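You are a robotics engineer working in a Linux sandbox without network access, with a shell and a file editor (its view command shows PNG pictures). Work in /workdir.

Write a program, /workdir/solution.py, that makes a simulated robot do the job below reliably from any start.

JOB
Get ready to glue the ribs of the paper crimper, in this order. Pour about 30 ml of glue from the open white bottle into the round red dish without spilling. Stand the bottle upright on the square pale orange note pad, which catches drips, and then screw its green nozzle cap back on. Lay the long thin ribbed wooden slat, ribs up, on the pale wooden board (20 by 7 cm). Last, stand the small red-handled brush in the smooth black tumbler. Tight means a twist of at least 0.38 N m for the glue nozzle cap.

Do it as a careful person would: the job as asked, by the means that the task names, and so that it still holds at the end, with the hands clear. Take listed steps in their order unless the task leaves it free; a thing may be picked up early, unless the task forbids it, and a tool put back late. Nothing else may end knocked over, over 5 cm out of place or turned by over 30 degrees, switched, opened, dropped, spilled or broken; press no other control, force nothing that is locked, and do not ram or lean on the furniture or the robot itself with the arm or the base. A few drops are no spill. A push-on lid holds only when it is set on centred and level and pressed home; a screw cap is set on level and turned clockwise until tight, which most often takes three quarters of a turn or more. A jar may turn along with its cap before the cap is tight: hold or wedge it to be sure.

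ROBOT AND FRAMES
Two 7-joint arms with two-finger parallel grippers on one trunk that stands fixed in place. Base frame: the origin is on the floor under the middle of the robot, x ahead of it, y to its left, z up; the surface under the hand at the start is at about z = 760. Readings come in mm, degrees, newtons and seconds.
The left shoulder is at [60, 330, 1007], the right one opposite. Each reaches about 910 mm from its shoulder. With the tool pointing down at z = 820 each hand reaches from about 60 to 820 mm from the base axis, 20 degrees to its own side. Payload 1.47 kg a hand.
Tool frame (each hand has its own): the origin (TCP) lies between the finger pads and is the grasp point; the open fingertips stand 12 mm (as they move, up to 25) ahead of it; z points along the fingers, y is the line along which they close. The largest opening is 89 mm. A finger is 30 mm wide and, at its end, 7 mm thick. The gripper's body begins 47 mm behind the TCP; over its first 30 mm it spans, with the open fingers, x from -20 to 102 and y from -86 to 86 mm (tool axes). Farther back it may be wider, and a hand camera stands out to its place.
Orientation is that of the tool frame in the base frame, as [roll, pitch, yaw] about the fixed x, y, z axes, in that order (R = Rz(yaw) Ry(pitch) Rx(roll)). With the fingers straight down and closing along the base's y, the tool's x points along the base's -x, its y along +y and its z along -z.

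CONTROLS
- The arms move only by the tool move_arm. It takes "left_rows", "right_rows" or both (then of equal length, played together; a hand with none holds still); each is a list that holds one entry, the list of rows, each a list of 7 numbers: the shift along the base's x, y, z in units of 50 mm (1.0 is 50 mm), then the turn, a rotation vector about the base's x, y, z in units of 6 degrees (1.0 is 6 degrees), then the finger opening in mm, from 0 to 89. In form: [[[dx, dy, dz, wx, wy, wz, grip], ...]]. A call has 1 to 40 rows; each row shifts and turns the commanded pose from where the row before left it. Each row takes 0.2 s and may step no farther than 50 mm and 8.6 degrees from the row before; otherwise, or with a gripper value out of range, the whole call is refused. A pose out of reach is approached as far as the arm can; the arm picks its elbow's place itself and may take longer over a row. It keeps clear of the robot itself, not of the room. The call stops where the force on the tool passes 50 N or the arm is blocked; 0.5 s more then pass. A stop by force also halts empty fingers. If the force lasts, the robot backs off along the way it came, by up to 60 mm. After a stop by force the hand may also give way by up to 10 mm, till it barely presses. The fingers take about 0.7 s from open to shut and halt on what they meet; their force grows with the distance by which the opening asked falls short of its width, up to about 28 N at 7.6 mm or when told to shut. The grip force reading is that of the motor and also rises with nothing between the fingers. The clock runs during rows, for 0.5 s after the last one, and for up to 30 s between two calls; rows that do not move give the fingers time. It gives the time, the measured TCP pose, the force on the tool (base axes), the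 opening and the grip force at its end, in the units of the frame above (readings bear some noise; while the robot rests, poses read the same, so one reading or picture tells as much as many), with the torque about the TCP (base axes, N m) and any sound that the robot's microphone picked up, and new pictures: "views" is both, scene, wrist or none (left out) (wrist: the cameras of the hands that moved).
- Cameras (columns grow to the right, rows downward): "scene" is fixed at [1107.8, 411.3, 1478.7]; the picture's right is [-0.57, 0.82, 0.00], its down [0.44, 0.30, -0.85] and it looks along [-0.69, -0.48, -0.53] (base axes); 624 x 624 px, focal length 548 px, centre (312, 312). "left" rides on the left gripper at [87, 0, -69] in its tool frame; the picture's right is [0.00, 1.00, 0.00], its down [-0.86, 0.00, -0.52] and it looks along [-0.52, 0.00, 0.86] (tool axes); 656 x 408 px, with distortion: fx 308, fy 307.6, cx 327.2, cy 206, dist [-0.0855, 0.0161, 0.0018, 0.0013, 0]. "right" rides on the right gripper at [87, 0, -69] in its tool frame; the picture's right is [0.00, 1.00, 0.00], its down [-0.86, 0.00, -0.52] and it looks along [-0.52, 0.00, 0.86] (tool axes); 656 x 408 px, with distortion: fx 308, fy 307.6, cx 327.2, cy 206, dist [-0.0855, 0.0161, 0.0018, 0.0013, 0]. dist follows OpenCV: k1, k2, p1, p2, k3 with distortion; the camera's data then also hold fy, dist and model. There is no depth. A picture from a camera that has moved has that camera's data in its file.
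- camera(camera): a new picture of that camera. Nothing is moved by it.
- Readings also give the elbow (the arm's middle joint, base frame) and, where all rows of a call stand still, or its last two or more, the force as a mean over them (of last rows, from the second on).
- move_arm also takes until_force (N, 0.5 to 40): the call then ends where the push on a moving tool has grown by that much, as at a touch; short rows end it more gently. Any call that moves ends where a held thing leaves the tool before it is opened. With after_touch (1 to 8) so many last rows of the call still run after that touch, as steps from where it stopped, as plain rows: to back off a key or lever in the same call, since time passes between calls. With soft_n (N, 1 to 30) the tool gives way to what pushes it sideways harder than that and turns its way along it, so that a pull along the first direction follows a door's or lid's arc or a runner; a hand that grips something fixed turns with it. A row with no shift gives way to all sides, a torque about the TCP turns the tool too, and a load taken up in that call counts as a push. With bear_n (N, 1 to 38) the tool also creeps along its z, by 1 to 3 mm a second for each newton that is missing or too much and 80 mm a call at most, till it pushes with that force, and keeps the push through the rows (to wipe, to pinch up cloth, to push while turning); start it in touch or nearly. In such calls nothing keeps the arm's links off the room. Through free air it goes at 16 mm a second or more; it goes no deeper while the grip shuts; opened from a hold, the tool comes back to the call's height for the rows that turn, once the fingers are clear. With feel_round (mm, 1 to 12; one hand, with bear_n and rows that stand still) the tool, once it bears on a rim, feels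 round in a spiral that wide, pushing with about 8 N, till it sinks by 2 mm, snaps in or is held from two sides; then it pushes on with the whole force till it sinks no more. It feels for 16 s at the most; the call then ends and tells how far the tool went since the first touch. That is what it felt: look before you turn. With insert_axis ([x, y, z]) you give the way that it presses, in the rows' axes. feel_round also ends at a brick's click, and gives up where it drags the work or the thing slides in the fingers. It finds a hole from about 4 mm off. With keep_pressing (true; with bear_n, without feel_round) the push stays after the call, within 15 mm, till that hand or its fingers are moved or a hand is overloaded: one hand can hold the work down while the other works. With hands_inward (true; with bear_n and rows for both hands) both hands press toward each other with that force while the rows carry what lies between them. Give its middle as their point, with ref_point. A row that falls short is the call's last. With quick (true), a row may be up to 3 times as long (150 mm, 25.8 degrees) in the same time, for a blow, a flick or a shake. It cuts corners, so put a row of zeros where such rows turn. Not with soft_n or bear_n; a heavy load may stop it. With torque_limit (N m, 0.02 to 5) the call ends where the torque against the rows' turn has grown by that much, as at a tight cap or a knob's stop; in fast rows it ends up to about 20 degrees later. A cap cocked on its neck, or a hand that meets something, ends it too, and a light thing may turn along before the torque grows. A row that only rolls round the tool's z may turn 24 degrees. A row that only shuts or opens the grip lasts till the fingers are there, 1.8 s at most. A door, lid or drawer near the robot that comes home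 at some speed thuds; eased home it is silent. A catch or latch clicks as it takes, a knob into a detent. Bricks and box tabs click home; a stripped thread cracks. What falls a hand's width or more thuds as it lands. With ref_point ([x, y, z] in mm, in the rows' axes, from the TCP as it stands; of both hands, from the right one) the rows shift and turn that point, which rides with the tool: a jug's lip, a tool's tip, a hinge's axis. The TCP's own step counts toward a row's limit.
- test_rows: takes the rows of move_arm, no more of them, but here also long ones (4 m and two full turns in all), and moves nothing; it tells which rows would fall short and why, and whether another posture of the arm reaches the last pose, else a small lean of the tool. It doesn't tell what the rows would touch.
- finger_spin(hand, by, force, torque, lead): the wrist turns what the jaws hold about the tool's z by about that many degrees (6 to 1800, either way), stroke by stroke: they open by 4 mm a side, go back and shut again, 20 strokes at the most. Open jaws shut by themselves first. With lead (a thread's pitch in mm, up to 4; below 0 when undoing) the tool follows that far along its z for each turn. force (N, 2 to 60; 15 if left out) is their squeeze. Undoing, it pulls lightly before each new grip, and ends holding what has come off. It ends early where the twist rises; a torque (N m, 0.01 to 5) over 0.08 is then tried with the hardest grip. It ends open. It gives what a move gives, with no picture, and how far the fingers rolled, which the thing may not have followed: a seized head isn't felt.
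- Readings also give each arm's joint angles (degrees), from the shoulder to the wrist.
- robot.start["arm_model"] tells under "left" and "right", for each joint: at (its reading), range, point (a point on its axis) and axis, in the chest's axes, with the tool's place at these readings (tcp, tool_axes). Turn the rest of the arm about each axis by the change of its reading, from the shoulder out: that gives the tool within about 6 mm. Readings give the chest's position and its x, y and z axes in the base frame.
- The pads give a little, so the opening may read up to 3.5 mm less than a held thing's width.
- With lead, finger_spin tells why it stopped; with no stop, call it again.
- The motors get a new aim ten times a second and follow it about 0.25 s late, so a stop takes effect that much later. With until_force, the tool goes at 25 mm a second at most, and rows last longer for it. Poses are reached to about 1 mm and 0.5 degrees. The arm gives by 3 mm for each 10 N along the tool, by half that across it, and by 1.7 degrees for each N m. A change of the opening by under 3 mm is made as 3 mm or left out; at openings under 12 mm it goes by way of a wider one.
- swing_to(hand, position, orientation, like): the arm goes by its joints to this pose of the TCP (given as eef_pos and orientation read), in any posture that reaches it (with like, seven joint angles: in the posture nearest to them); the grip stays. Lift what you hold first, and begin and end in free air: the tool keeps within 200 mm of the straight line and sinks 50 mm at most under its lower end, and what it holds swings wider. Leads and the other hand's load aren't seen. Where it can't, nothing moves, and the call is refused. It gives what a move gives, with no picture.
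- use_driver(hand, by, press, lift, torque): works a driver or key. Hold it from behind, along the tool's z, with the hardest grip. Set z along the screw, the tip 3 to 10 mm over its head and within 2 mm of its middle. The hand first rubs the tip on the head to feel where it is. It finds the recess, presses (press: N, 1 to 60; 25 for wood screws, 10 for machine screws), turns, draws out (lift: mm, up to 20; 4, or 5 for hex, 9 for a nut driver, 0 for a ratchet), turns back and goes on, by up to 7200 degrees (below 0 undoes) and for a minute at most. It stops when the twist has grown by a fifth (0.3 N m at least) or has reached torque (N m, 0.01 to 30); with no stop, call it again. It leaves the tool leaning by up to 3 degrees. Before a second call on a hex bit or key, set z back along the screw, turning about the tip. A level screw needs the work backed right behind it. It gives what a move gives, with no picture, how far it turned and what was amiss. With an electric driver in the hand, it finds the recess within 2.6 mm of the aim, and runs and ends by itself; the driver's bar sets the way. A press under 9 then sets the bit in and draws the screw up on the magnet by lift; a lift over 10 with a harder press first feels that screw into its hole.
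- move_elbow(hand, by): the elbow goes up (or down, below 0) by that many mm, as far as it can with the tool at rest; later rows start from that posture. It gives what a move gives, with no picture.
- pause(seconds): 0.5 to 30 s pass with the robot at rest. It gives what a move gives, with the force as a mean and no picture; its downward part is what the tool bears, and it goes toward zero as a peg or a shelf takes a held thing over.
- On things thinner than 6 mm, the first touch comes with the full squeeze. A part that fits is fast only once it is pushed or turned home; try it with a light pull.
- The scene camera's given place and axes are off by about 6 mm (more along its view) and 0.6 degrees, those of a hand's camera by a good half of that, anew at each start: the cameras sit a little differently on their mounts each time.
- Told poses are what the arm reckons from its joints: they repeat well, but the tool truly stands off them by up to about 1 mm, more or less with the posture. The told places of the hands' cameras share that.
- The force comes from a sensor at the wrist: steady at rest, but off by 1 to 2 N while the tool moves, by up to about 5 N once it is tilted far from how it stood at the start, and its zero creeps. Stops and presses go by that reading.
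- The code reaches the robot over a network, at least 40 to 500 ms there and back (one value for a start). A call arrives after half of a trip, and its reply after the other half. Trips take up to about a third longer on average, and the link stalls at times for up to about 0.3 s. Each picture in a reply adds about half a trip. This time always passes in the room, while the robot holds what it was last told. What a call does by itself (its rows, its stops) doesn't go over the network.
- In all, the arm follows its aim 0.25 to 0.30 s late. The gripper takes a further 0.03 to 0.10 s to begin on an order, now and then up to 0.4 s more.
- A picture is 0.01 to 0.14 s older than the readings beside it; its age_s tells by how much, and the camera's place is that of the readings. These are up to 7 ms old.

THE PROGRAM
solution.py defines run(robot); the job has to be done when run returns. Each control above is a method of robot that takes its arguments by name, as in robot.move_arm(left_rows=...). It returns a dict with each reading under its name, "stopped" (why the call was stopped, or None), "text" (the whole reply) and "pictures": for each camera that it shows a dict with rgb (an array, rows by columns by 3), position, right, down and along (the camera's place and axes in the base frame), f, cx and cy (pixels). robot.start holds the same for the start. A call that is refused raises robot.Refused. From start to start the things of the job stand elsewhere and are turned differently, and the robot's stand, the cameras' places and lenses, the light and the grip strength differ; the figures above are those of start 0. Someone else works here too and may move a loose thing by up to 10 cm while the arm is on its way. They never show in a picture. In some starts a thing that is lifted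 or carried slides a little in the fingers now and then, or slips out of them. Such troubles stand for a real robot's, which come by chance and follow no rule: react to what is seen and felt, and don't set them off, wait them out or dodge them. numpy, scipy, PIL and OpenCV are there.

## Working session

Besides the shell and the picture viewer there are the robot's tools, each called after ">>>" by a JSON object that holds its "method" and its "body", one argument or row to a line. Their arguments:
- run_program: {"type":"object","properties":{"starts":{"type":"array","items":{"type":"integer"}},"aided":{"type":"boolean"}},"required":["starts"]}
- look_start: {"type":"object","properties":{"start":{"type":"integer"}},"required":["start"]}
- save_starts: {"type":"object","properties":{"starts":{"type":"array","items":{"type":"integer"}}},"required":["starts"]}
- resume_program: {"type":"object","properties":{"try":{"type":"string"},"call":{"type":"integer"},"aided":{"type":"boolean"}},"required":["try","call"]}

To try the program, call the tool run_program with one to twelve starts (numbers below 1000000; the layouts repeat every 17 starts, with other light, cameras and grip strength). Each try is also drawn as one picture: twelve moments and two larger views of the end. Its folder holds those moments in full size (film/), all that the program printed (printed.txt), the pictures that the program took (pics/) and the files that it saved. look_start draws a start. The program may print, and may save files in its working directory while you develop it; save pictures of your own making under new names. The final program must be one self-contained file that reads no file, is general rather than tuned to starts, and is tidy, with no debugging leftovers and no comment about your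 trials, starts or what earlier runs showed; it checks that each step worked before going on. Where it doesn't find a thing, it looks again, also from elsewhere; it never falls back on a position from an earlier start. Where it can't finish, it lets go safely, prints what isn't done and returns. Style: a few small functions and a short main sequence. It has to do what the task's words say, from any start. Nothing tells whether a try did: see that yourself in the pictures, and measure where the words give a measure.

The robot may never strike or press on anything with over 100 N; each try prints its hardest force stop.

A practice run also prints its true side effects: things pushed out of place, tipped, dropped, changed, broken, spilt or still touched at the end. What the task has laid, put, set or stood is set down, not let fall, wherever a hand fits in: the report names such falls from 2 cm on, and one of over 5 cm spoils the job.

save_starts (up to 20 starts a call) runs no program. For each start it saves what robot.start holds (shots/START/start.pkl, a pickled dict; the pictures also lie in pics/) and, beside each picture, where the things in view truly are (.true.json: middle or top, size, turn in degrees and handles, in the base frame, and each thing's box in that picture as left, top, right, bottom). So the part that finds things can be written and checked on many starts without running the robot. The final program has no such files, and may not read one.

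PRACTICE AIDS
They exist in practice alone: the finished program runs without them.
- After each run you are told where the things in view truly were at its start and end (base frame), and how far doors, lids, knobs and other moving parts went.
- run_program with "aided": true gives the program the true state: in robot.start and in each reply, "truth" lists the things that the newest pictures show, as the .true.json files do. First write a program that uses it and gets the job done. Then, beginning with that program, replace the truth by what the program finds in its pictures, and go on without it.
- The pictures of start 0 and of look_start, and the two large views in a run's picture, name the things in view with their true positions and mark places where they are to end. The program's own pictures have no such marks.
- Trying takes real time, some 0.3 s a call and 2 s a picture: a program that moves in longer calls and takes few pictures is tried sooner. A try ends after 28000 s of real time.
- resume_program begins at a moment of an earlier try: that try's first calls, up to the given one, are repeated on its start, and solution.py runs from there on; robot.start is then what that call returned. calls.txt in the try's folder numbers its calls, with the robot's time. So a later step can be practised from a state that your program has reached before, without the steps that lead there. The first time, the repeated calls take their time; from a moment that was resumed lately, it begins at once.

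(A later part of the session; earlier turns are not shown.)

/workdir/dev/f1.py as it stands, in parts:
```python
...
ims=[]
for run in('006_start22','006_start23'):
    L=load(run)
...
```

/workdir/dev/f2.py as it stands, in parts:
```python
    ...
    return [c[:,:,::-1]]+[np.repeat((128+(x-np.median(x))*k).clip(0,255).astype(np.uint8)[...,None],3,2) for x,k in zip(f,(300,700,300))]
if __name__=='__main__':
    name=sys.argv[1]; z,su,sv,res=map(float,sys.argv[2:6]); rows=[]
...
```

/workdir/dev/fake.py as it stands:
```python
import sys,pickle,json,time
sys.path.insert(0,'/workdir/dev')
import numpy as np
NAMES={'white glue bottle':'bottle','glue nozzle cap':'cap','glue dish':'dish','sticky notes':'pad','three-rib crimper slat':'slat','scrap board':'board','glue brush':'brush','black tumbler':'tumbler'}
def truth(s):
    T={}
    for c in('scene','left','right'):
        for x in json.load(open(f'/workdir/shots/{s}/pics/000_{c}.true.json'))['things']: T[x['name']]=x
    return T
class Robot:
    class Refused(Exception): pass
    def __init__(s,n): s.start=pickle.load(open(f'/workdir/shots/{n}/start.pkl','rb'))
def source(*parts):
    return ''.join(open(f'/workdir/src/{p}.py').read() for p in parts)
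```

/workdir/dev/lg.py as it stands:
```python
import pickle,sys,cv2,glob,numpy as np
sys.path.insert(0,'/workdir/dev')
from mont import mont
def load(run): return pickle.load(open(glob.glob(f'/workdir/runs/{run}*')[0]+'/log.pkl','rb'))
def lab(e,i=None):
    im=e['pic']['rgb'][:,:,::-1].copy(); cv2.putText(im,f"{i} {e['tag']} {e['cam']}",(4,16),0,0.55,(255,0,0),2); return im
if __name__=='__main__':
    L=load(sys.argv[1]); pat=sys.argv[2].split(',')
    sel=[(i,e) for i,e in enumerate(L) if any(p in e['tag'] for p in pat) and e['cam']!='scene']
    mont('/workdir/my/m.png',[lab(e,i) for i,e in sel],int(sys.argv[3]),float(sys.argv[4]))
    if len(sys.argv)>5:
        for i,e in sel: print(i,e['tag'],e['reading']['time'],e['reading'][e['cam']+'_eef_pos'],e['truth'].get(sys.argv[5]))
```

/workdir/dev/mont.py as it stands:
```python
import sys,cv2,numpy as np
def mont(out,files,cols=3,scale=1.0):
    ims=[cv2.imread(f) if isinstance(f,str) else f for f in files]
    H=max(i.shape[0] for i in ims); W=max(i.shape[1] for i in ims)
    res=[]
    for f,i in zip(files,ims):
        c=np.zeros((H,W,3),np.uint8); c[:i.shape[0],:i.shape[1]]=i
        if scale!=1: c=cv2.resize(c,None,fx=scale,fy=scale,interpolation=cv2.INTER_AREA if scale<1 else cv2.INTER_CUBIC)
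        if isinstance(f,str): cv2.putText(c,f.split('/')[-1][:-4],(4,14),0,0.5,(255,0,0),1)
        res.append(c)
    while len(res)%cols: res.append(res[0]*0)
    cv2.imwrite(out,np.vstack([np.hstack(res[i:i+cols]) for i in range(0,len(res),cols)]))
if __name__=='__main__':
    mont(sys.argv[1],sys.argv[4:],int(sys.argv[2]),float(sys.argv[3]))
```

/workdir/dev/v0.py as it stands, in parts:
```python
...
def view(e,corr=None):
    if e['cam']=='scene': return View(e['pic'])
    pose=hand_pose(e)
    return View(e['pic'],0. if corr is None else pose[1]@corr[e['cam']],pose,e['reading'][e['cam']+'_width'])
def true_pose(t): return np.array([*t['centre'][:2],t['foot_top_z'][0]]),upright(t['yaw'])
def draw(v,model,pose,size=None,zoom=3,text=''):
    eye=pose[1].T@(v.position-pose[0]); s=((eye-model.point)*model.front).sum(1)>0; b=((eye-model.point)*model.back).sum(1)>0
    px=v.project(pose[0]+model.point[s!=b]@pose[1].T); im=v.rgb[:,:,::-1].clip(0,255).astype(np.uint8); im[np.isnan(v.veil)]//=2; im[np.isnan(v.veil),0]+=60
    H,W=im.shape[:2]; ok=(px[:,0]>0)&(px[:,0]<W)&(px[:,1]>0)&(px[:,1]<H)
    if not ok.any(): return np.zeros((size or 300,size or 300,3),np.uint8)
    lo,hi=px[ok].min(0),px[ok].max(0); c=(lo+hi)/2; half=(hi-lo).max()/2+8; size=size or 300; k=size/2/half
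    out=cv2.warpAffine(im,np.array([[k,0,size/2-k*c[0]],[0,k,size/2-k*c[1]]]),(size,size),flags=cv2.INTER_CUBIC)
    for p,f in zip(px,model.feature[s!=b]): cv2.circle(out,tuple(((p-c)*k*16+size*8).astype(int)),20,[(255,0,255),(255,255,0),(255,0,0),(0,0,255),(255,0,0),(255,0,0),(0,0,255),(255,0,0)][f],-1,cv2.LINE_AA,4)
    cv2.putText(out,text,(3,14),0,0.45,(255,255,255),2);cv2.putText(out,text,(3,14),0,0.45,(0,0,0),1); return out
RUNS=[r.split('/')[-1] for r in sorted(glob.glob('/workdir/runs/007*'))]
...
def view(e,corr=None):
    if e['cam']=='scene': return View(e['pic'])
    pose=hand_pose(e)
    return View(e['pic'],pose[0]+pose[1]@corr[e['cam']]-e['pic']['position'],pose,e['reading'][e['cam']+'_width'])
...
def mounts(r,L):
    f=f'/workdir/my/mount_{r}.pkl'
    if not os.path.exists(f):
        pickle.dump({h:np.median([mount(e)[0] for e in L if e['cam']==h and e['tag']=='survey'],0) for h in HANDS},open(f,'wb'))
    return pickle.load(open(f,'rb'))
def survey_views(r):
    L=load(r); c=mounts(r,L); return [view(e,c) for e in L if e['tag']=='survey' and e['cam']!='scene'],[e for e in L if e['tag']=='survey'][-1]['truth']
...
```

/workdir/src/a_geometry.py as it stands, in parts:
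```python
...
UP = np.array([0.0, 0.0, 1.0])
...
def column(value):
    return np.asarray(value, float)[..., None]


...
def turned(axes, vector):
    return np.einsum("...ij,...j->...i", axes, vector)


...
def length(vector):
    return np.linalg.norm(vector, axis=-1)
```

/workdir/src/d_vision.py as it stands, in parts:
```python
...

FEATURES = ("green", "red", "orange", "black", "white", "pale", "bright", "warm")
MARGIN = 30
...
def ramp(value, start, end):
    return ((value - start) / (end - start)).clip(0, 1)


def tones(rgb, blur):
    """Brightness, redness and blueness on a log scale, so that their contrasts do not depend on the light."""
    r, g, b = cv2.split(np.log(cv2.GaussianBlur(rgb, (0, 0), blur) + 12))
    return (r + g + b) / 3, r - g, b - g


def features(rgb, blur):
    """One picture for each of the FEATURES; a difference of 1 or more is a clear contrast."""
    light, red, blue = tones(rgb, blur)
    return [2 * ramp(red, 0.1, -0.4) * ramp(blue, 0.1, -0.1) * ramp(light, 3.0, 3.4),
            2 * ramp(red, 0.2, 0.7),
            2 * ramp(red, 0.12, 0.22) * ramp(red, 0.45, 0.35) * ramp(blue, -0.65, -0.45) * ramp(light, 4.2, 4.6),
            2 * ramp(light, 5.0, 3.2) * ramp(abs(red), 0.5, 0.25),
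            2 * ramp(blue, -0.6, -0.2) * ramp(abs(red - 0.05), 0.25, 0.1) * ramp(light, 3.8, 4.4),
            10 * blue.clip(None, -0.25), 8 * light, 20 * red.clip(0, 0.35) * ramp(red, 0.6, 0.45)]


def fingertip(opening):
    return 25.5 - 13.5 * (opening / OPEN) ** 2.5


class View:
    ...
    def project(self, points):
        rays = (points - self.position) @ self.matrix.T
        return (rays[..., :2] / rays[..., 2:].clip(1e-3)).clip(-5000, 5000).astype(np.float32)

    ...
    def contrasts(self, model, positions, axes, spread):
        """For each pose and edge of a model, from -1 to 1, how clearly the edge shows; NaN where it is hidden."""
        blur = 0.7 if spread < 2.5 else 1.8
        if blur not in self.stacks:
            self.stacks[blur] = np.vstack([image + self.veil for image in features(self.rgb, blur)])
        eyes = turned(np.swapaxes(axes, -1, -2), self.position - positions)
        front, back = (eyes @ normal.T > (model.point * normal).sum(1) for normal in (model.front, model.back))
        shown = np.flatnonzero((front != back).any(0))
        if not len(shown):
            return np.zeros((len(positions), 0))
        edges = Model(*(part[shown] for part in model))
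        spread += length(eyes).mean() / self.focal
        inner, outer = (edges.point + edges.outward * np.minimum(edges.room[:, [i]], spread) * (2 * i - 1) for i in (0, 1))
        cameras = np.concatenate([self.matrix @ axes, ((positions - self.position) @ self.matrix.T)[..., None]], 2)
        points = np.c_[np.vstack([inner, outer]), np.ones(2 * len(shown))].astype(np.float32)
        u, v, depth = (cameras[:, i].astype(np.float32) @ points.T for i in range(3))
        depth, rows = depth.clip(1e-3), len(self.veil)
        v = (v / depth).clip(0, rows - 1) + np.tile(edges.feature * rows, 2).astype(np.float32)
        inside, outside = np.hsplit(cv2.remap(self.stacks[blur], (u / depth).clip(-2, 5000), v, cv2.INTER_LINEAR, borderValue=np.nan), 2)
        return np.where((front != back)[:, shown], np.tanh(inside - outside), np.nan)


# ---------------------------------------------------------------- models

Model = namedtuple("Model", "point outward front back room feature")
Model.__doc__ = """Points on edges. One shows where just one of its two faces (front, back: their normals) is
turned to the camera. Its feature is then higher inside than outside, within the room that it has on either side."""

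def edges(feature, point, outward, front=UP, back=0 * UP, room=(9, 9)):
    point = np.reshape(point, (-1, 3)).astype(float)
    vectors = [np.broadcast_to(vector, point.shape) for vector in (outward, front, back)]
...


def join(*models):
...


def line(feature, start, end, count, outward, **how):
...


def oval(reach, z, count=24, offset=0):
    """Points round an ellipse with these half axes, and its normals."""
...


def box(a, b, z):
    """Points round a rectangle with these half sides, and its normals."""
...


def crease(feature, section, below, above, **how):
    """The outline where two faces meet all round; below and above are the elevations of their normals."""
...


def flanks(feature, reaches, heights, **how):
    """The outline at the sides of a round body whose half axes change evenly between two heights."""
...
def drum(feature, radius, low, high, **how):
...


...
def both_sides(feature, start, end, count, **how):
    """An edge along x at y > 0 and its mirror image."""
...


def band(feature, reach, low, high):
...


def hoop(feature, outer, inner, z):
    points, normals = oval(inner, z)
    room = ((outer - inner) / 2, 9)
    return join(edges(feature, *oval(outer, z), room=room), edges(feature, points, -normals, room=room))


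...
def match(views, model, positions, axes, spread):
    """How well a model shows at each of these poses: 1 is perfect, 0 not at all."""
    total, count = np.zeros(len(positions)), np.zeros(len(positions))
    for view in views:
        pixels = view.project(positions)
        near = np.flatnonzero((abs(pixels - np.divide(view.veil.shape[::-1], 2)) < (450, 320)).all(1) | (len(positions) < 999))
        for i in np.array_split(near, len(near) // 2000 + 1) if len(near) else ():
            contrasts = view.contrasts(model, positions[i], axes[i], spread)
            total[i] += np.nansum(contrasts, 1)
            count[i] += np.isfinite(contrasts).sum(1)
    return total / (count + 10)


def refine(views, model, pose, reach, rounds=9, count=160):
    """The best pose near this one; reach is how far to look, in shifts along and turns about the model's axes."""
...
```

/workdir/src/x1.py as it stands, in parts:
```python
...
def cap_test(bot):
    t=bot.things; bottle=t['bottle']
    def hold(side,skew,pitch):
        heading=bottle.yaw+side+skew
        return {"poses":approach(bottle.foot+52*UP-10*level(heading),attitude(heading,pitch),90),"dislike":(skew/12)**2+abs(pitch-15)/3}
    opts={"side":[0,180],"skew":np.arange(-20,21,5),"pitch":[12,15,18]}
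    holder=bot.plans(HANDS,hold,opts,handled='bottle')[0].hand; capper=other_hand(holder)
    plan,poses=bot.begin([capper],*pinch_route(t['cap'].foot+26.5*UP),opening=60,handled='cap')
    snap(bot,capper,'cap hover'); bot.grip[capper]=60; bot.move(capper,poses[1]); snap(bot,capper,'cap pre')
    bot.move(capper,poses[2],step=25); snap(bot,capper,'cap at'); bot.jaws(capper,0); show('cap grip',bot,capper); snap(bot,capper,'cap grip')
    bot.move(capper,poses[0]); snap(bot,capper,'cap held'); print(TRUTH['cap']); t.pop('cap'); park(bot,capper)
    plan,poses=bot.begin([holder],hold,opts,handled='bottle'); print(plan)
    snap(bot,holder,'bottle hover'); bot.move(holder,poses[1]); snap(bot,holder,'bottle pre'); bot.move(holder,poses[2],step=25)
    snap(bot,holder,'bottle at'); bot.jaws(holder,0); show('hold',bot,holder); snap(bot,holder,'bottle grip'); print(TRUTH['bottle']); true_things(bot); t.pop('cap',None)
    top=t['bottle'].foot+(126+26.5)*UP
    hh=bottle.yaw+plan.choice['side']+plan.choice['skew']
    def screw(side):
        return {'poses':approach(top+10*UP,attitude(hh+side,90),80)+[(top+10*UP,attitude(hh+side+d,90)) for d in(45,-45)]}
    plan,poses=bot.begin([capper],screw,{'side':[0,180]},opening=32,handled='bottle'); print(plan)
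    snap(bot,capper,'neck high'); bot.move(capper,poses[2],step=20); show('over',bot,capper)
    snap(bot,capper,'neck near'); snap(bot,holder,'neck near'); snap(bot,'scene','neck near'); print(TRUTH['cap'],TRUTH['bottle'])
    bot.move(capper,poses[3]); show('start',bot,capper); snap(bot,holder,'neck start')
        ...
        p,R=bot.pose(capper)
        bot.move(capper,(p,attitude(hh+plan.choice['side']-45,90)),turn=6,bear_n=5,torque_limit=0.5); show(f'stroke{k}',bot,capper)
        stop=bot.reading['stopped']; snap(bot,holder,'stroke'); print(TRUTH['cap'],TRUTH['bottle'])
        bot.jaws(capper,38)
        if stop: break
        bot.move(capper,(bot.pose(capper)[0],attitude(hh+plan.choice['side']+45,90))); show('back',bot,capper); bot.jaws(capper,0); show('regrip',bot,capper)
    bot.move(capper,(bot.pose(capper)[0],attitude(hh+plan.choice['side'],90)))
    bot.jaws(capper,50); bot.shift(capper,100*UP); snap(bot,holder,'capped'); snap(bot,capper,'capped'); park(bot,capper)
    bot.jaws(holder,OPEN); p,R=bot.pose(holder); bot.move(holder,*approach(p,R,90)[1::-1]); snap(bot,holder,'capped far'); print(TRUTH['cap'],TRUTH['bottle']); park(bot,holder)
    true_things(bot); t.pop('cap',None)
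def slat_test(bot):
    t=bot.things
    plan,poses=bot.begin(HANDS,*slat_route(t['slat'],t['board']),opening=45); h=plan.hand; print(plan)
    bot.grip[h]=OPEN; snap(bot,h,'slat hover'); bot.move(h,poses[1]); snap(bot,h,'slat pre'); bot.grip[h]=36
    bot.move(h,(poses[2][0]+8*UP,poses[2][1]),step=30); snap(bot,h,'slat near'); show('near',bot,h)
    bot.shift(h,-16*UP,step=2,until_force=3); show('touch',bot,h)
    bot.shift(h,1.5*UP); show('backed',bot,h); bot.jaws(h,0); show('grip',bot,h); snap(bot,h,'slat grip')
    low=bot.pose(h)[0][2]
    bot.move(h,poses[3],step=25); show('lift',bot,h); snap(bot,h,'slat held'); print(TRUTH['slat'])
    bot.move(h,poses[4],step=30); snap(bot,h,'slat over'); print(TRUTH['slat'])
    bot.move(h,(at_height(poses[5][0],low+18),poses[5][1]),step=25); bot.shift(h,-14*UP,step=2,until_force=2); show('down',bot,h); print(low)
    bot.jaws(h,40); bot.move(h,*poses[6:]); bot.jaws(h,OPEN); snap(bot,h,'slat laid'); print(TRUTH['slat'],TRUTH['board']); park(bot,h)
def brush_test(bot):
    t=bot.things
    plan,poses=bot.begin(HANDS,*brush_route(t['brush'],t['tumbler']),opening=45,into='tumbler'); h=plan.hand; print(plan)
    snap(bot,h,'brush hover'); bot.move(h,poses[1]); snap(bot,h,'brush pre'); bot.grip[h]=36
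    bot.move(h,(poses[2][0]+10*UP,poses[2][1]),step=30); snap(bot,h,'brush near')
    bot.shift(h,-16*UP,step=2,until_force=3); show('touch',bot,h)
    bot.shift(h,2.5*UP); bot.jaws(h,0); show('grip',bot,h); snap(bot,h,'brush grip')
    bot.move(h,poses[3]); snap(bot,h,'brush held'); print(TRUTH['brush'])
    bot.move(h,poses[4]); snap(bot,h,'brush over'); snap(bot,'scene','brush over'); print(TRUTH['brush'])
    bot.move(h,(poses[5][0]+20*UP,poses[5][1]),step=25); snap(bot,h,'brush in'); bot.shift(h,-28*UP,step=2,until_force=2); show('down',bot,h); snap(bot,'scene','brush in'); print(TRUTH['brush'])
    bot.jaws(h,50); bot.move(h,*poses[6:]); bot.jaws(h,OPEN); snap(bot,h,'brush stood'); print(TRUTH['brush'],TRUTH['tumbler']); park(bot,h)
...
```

View /workdir/my/m1.png

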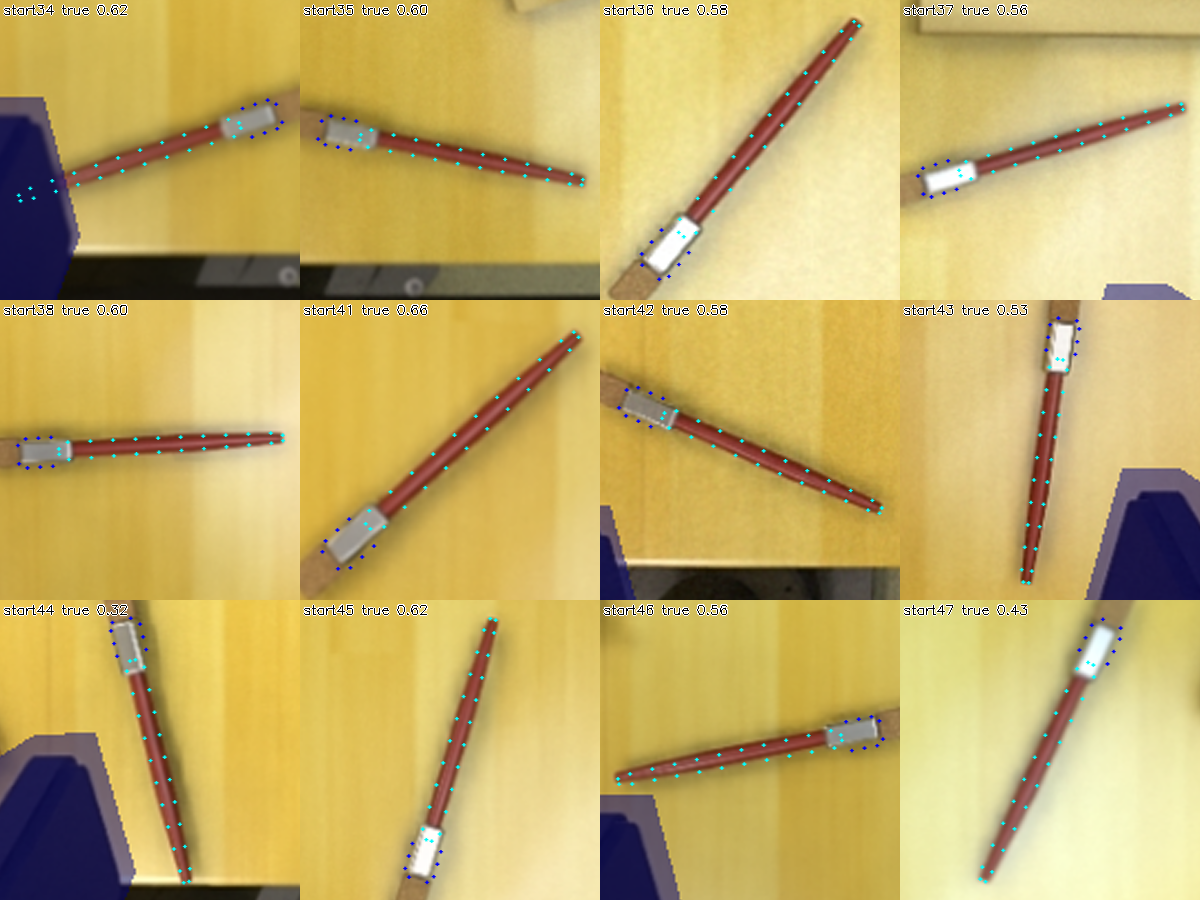

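View /workdir/my/m.png

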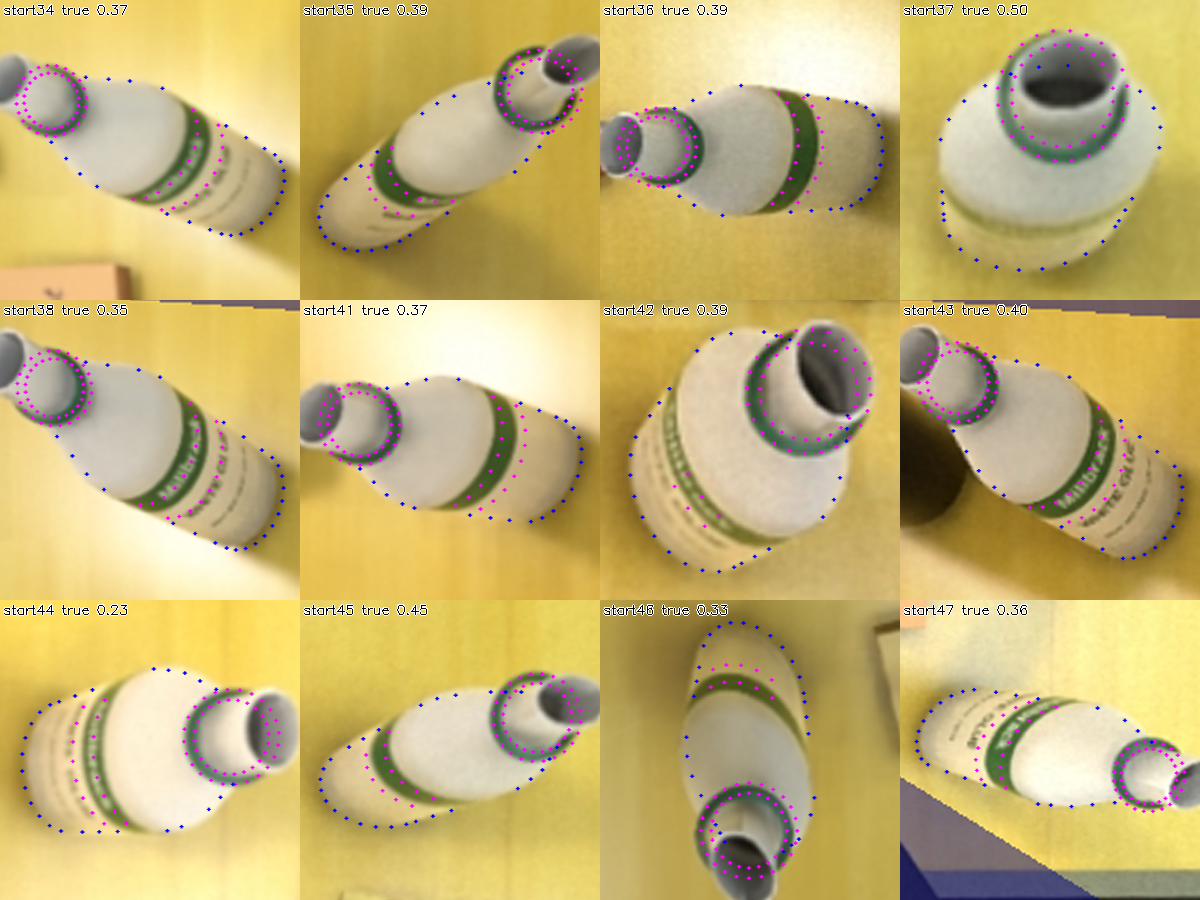

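```bash
cd /workdir/dev && cat > v5.py <<'E'
from v0 import *
def rect(v,o,u,w,su,sv,res=0.15,grid=10):
    a=np.arange(*su,res); b=np.arange(*sv,res)
    X=o+a[None,:,None]*u+b[:,None,None]*w
    im=cv2.remap(v.rgb,v.project(X),None,cv2.INTER_CUBIC)[:,:,::-1].clip(0,255).astype(np.uint8).copy(); ov=im.copy()
    for t in np.arange(np.ceil(su[0]/grid)*grid,su[1],grid):
        i=int(round((t-su[0])/res)); cv2.line(ov,(i,0),(i,len(b)),(255,0,0),1); cv2.putText(im,str(int(t)),(i+1,10),0,0.35,(0,0,255),1)
    for t in np.arange(np.ceil(sv[0]/grid)*grid,sv[1],grid):
        i=int(round((t-sv[0])/res)); cv2.line(ov,(0,i),(len(a),i),(255,0,0),1); cv2.putText(im,str(int(-t)),(0,i-1),0,0.35,(0,0,255),1)
    return cv2.addWeighted(im,0.7,ov,0.3,0)
if __name__=='__main__':
  ims=[]
  for r in('006_start22','006_start23'):
    L=load(r); c=mounts(r,L); print(c)
    for i,e in enumerate(L):
        if e['tag'] in('brush near','brush pre'):
            p,R=true_pose(e['truth']['brush']); ims.append(rect(view(e,c),p+6*UP,R[:,0],-R[:,1],(-90,90),(-16,16),0.13))
  mont('/workdir/my/m1.png',ims,1)
  ims=[]
  for r in('006_start22','006_start23'):
    L=load(r); c=mounts(r,L)
    for i,e in enumerate(L):
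        if e['tag'] in('bottle pre','bottle grip','capped far'):
            v=view(e,c); tp=true_pose(e['truth']['bottle']); m=MODELS['bottle']; f=refine([v],m,tp,(3,3,0,0,0,5)); print(e['tag'],f.position-tp[0],f.score)
            ims.append(draw(v,m,f,480,text=e['tag']))
  mont('/workdir/my/m.png',ims,3)
E
python v5.py
```

```text
{'left': array([ 82.69,  -0.47, -72.05]), 'right': array([ 89.06,   0.82, -74.04])}
{'left': array([ 85.09,   2.19, -64.5 ]), 'right': array([ 88.59,   1.23, -71.18])}
bottle pre [-0.08 -1.23  0.  ] 0.47634781513017477
bottle grip [-0.35 -1.29  0.  ] 0.4513633034446023
capped far [ 0.72 -0.07  0.  ] 0.2169063649279006
bottle pre [-0.26 -0.37  0.  ] 0.4821301084576231
bottle grip [-0.05  0.9   0.  ] 0.5134677057680876
capped far [ 0.92 -0.19  0.  ] 0.21134102598149726
```

View /workdir/my/m1.png

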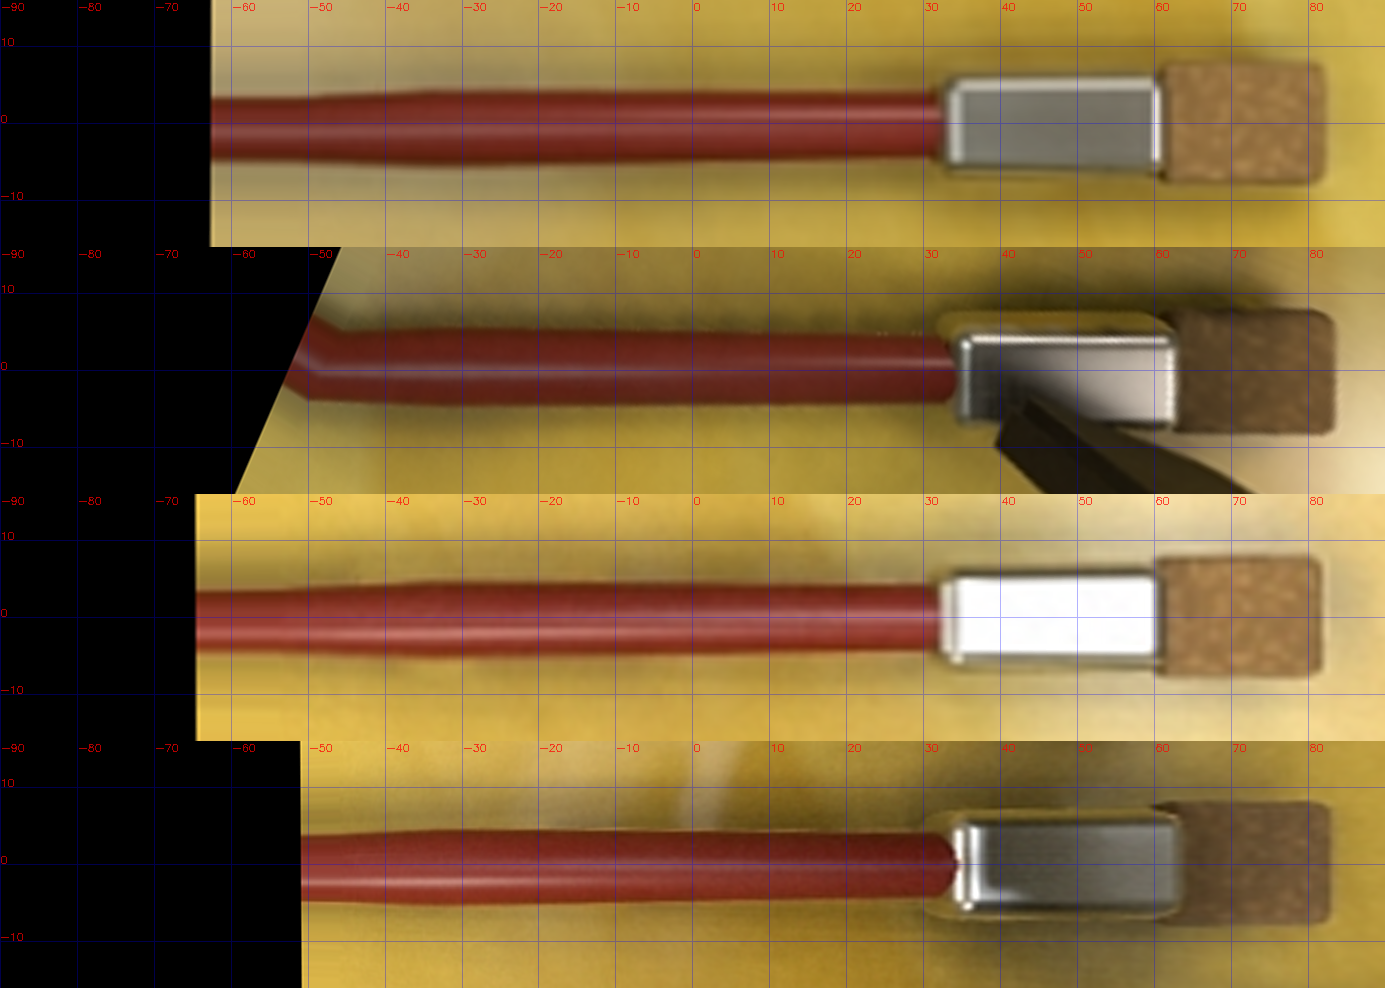

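View /workdir/my/m.png

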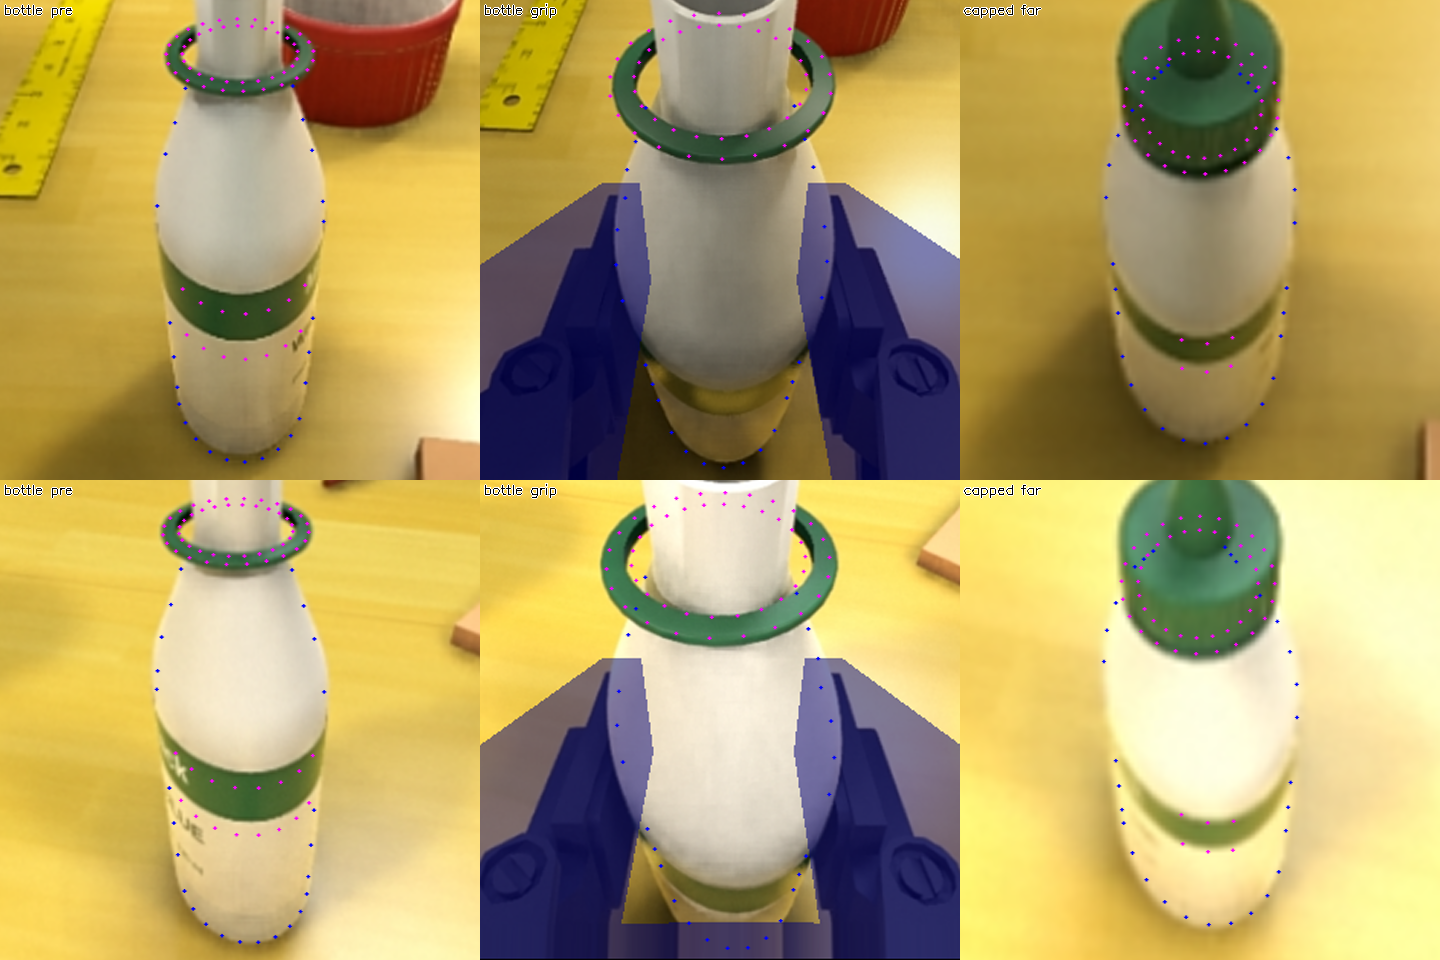

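```bash
cd /workdir && python - <<'E'
import re
s=open('src/d_vision.py').read()
a=s.index('def features'); b=s.index('def fingertip')
s=s[:a]+'''def features(rgb, blur):
    """For each of the FEATURES a picture in which 1 is a clear contrast, and one of where the colour fits."""
    light, red, blue = tones(rgb, blur)
    return [(2.5 * ramp(red, 0.1, -0.4) * ramp(blue, 0.1, -0.1) * ramp(light, 2.9, 3.2), 1),
            (2.5 * ramp(red, 0.15, 0.7), 1),
            (3 * ramp(light, 5.0, 3.2) * ramp(abs(red), 0.5, 0.25), 1),
            (7 * blue, ramp(blue, -0.65, -0.5) * ramp(abs(red), 0.3, 0.2)),
            (7 * (light + blue), ramp(abs(red - 0.26), 0.16, 0.1) * ramp(abs(blue + 0.42), 0.25, 0.15) * ramp(light, 4.2, 4.6)),
            (7 * (light + blue), ramp(abs(red - 0.11), 0.14, 0.1) * ramp(abs(blue + 0.45), 0.25, 0.15) * ramp(light, 4.2, 4.6)),
            (12 * red - 3 * light, ramp(abs(red - 0.22), 0.17, 0.1) * ramp(abs(blue + 0.58), 0.3, 0.18) * ramp(light, 4.2, 4.5))]


'''+s[b:]
s=s.replace('FEATURES = ("green", "red", "orange", "black", "white", "pale", "bright", "warm")','FEATURES = ("green", "red", "black", "white", "orange", "pale", "brown")')
a=s.index('        blur = 0.7 if'); b=s.index('# ---------------------------------------------------------------- models')
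s=s[:a]+'''        blur = 0.7 if spread < 2.5 else 1.8
        if blur not in self.stacks:
            layers = [(image + self.veil, np.broadcast_to(np.float32(fits), image.shape)) for image, fits in features(self.rgb, blur)]
            self.stacks[blur] = [np.vstack(images) for images in zip(*layers)]
        eyes = turned(np.swapaxes(axes, -1, -2), self.position - positions)
        front, back = (eyes @ normal.T > (model.point * normal).sum(1) for normal in (model.front, model.back))
        shown = np.flatnonzero((front != back).any(0))
        if not len(shown):
            return np.zeros((len(positions), 0))
        part, rows = Model(*(field[shown] for field in model)), len(self.veil)
        cameras = np.concatenate([self.matrix @ axes, ((positions - self.position) @ self.matrix.T)[..., None]], 2)

        def read(stack, offset):
            points = np.c_[part.point + column(offset) * part.outward, np.ones(len(shown))].astype(np.float32)
            u, v, depth = (cameras[:, i].astype(np.float32) @ points.T for i in range(3))
            depth = depth.clip(1e-3)
            v = (v / depth).clip(0, rows - 1) + np.float32(part.feature * rows)
            return cv2.remap(self.stacks[blur][stack], (u / depth).clip(-2, 5000), v, cv2.INTER_LINEAR, borderValue=np.nan)

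        inward, outward = np.minimum(part.room, spread + 1.2 * length(eyes).mean() / self.focal).T
        contrast = np.tanh(read(0, -inward) - read(0, outward))
        return np.where((front != back)[:, shown], np.minimum(contrast, 1.2 * read(1, -inward) - 0.2), np.nan)


'''+s[b:]
a=s.index('def hoop'); b=s.index('YAWS =')
s=s[:a]+'''def hoop(feature, outer, inner, low, high):
    """A flat ring round a neck that hides its far part."""
    points, normals = oval(outer, (low + high) / 2)
    how = {"front": normals + UP, "room": ((outer - inner) / 2, 9)}
    rise = (high - low) / 2 * UP
    return join(edges(feature, points - rise / 2, normals - 0.3 * UP, **how), edges(feature, points * [inner / outer, inner / outer, 1] + rise / 2, 0.3 * UP - normals, **how))


BODY = (29, 20)
RING = hoop("green", 15, 11.6, 108, 110.5)
MODELS = {
    "bottle": join(RING, band("green", BODY, 53, 70), crease("white", oval(BODY, 1), -90, 0), crease("white", oval(BODY, 75), 0, 20),
                   flanks("white", (BODY, BODY), (0, 53)), flanks("white", (BODY, (16, 11)), (78, 106))),
    "cap": join(drum("green", 15, 0, 17), flanks("green", (4.5, 2), (26, 46), room=(2, 9))),
    "dish": join(crease("red", oval(42, 1), -90, 0), flanks("red", (42, 45), (0, 46)), edges("white", *oval(41.5, 46)),
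                 edges("red", *oval(45, 46), room=(1.5, 9))),
    "pad": edges("orange", *box(38, 38, 10)),
    "tumbler": drum("black", 37, 0, 125),
    "board": edges("pale", *box(100, 30, 12)),
    "slat": join(both_sides("brown", (-120, 7.8, 4), (120, 7.8, 4), 16, room=(1.5, 9)),
                 both_sides("brown", (-112, 1.5, 4), (112, 1.5, 4), 8, room=(1.5, 1.7)),
                 *(line("brown", (end * 124, -6.3, 4), (end * 124, 6.3, 4), 3, (end, 0, 0)) for end in (1, -1))),
    "brush": join(both_sides("red", (-78, 2.9, 4), (-40, 4.8, 5), 4, room=(3, 9)), both_sides("red", (-28, 5, 5), (28, 4.3, 5), 5, room=(3, 9)),
                  *(line("red", (x, -1.5, 6), (x, 1.5, 6), 3, (np.sign(x), 0, 0)) for x in (-82, 33)),
                  *(line("white", (x, -4, 8), (x, 4, 8), 3, (np.sign(x - 47), 0, 0)) for x in (33, 61))),
}
'''+s[b:]
s=s.replace('return total / (count + 10)','return total / (count + 20)')
open('src/d_vision.py','w').write(s)
E
cd dev; sed -i 's/\[(255,0,255),(255,255,0),(255,0,0),(0,0,255),(255,0,0),(255,0,0),(0,0,255),(255,0,0)\]/[(255,0,255),(255,255,0),(0,0,255),(255,0,0),(255,0,0),(255,0,0),(255,0,0)]/' v0.py
cat > v6.py <<'E'
from v0 import *
# for each view: refine pose, then scan variants of a part
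import itertools
def allviews(n,far=True,tags=()):
    out=[]
    for r in RUNS if far else ():
        V,T=survey_views(r); out+=[(v,true_pose(T[n])) for v in V]
    for r in('006_start22','006_start23'):
        L=load(r); c=mounts(r,L); out+=[(view(e,c),true_pose(e['truth'][n])) for e in L if e['cam']!='scene' and any(t in e['tag'] for t in tags)]
    res=[]
    for v,p in out:
        if np.isfinite(v.contrasts(MODELS[n],p[0][None],p[1][None],0.8)).sum()<20: continue
        f=refine([v],MODELS[n],p,(3,3,0,0,0,1)); res.append((v,f))
    return res
def scan(tag,VS,make,*ranges):
    best=[]
    for a in itertools.product(*ranges):
        m=make(*a); c=np.concatenate([v.contrasts(m,f[0][None],f[1][None],0.3).ravel() for v,f in VS]); best.append((round(float(np.nanmean(c)),2),tuple(round(float(x),1) for x in a)))
    print(tag,sorted(best)[::-1][:4])
A=np.arange
VS=allviews('tumbler')
scan('t top',VS,lambda r,z:crease('black',oval(r,z),0,90),A(34,40,.5),A(121,130,2))
scan('t foot',VS,lambda r:crease('black',oval(r,0),-90,0),A(28,40,.5))
scan('t flank',VS,lambda a,b:flanks('black',(a,b),(0,125)),A(28,40,1),A(33,40,1))
VS=allviews('dish')
scan('d foot',VS,lambda r:crease('red',oval(r,1),-90,0),A(34,46,.5))
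scan('d flank',VS,lambda a,b:flanks('red',(a,b),(0,46)),A(34,46,1),A(42,48,1))
scan('d white',VS,lambda r,z:edges('white',*oval(r,z)),A(39,45,.5),A(43,49,1))
scan('d rim',VS,lambda r,z:edges('red',*oval(r,z),room=(1.5,9)),A(42,48,.5),A(42,49,1))
VS=allviews('cap',False,('cap hover','cap pre','cap at'))
scan('c foot',VS,lambda r:crease('green',oval(r,0),-90,0),A(13,17,.25))
scan('c top',VS,lambda r,z:crease('green',oval(r,z),0,90),A(13,17,.25),A(14,20,.5))
scan('c flank',VS,lambda r:flanks('green',(r,r),(0,17)),A(13,17,.25))
scan('c noz',VS,lambda a,b:flanks('green',(a,b),(26,46),room=(2,9)),A(3,6,.25),A(0.5,3,.25))
VS=allviews('bottle',True,('bottle pre','bottle at','bottle hover','bottle grip'))
scan('b band',VS,lambda a,b:band('green',BODY,a,b),A(48,60,1),A(64,76,1))
scan('b foot',VS,lambda k,z:crease('white',oval(np.multiply(BODY,k),z),-90,0),A(.8,1.1,.05),A(0,6,1))
scan('b shoulder',VS,lambda a,b,z:crease('white',oval((a,b),z),0,20),A(26,32,1),A(18,23,1),A(70,86,3))
scan('b flank',VS,lambda a,b:flanks('white',((a,b),(a,b)),(0,53)),A(26,32,1),A(18,23,1))
scan('b cone',VS,lambda k,z:flanks('white',(BODY,np.multiply(BODY,k)),(z,106)),A(.4,.8,.05),A(72,90,2))
scan('b ring',VS,lambda a,b,z:hoop('green',a,b,z-1.2,z+1.2),A(14,16.5,.5),A(10.5,13,.5),A(107,112,1))
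for n,fn,a,b,z in(('pad','orange',38,38,10),('board','pale',100,30,12)):
    VS=allviews(n); scan(n,VS,lambda d,h:edges(fn,*box(a+d,b+d,h)),A(-2,3,.5),A(z-6,z+3,2))
VS=allviews('slat',True,('slat pre','slat hover'))
scan('s end',VS,lambda x:join(*(line("brown", (end * x, -6.3, 4), (end * x, 6.3, 4), 3, (end, 0, 0)) for end in (1, -1))),A(118,130,1))
scan('s side',VS,lambda y:both_sides("brown", (-120, y, 4), (120, y, 4), 16, room=(1.5, 9)),A(6.5,10,.5))
E
time python v6.py
```

```text
t top [(0.95, (36.5, 123.0)), (0.95, (36.0, 125.0)), (0.95, (36.0, 123.0)), (0.95, (35.5, 125.0))]
t foot [(0.24, (35.5,)), (0.24, (35.0,)), (0.23, (36.0,)), (0.23, (34.5,))]
t flank [(0.58, (29.0, 36.0)), (0.58, (28.0, 36.0)), (0.57, (31.0, 35.0)), (0.57, (30.0, 36.0))]
d foot [(0.83, (42.0,)), (0.81, (42.5,)), (0.81, (41.5,)), (0.78, (41.0,))]
d flank [(0.91, (41.0, 46.0)), (0.9, (40.0, 46.0)), (0.89, (42.0, 46.0)), (0.89, (42.0, 45.0))]
d white [(0.85, (42.5, 48.0)), (0.83, (43.0, 48.0)), (0.82, (42.5, 47.0)), (0.77, (42.0, 48.0))]
d rim [(0.45, (46.0, 47.0)), (0.44, (46.0, 48.0)), (0.43, (46.5, 47.0)), (0.43, (46.5, 46.0))]
c foot [(0.84, (14.0,)), (0.84, (13.8,)), (0.83, (13.5,)), (0.81, (14.2,))]
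c top [(0.88, (14.5, 15.5)), (0.88, (14.5, 15.0)), (0.88, (14.2, 15.5)), (0.88, (14.0, 16.0))]
c flank [(0.9, (14.5,)), (0.89, (14.8,)), (0.89, (14.2,)), (0.87, (15.0,))]
c noz [(0.63, (3.8, 1.0)), (0.63, (3.5, 1.5)), (0.62, (3.8, 1.2)), (0.62, (3.8, 0.8))]
b band [(0.54, (55.0, 68.0)), (0.53, (54.0, 68.0)), (0.52, (56.0, 68.0)), (0.52, (55.0, 69.0))]
b foot [(0.77, (1.0, 4.0)), (0.77, (1.0, 3.0)), (0.77, (1.0, 2.0)), (0.76, (1.0, 1.0))]
b shoulder [(0.91, (29.0, 21.0, 76.0)), (0.91, (29.0, 20.0, 79.0)), (0.91, (28.0, 20.0, 82.0)), (0.91, (28.0, 20.0, 79.0))]
b flank [(0.38, (29.0, 20.0)), (0.37, (31.0, 20.0)), (0.37, (30.0, 21.0)), (0.37, (30.0, 20.0))]
b cone [(0.82, (0.6, 74.0)), (0.82, (0.6, 74.0)), (0.82, (0.6, 72.0)), (0.82, (0.6, 72.0))]
b ring [(0.65, (15.5, 11.5, 109.0)), (0.65, (15.0, 11.5, 109.0)), (0.64, (15.5, 11.5, 110.0)), (0.64, (15.5, 11.0, 109.0))]
pad [(0.93, (0.0, 10.0)), (0.92, (-0.5, 10.0)), (0.91, (0.5, 10.0)), (0.91, (-1.0, 10.0))]
board [(0.76, (0.0, 12.0)), (0.76, (-0.5, 12.0)), (0.75, (-0.5, 14.0)), (0.75, (-1.0, 12.0))]
s end [(0.88, (124.0,)), (0.86, (125.0,)), (0.8, (123.0,)), (0.75, (126.0,))]
s side [(0.71, (8.0,)), (0.7, (8.5,)), (0.64, (9.0,)), (0.64, (7.5,))]
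real	0m28.388s
user	0m24.504s
sys	0m5.480s
```

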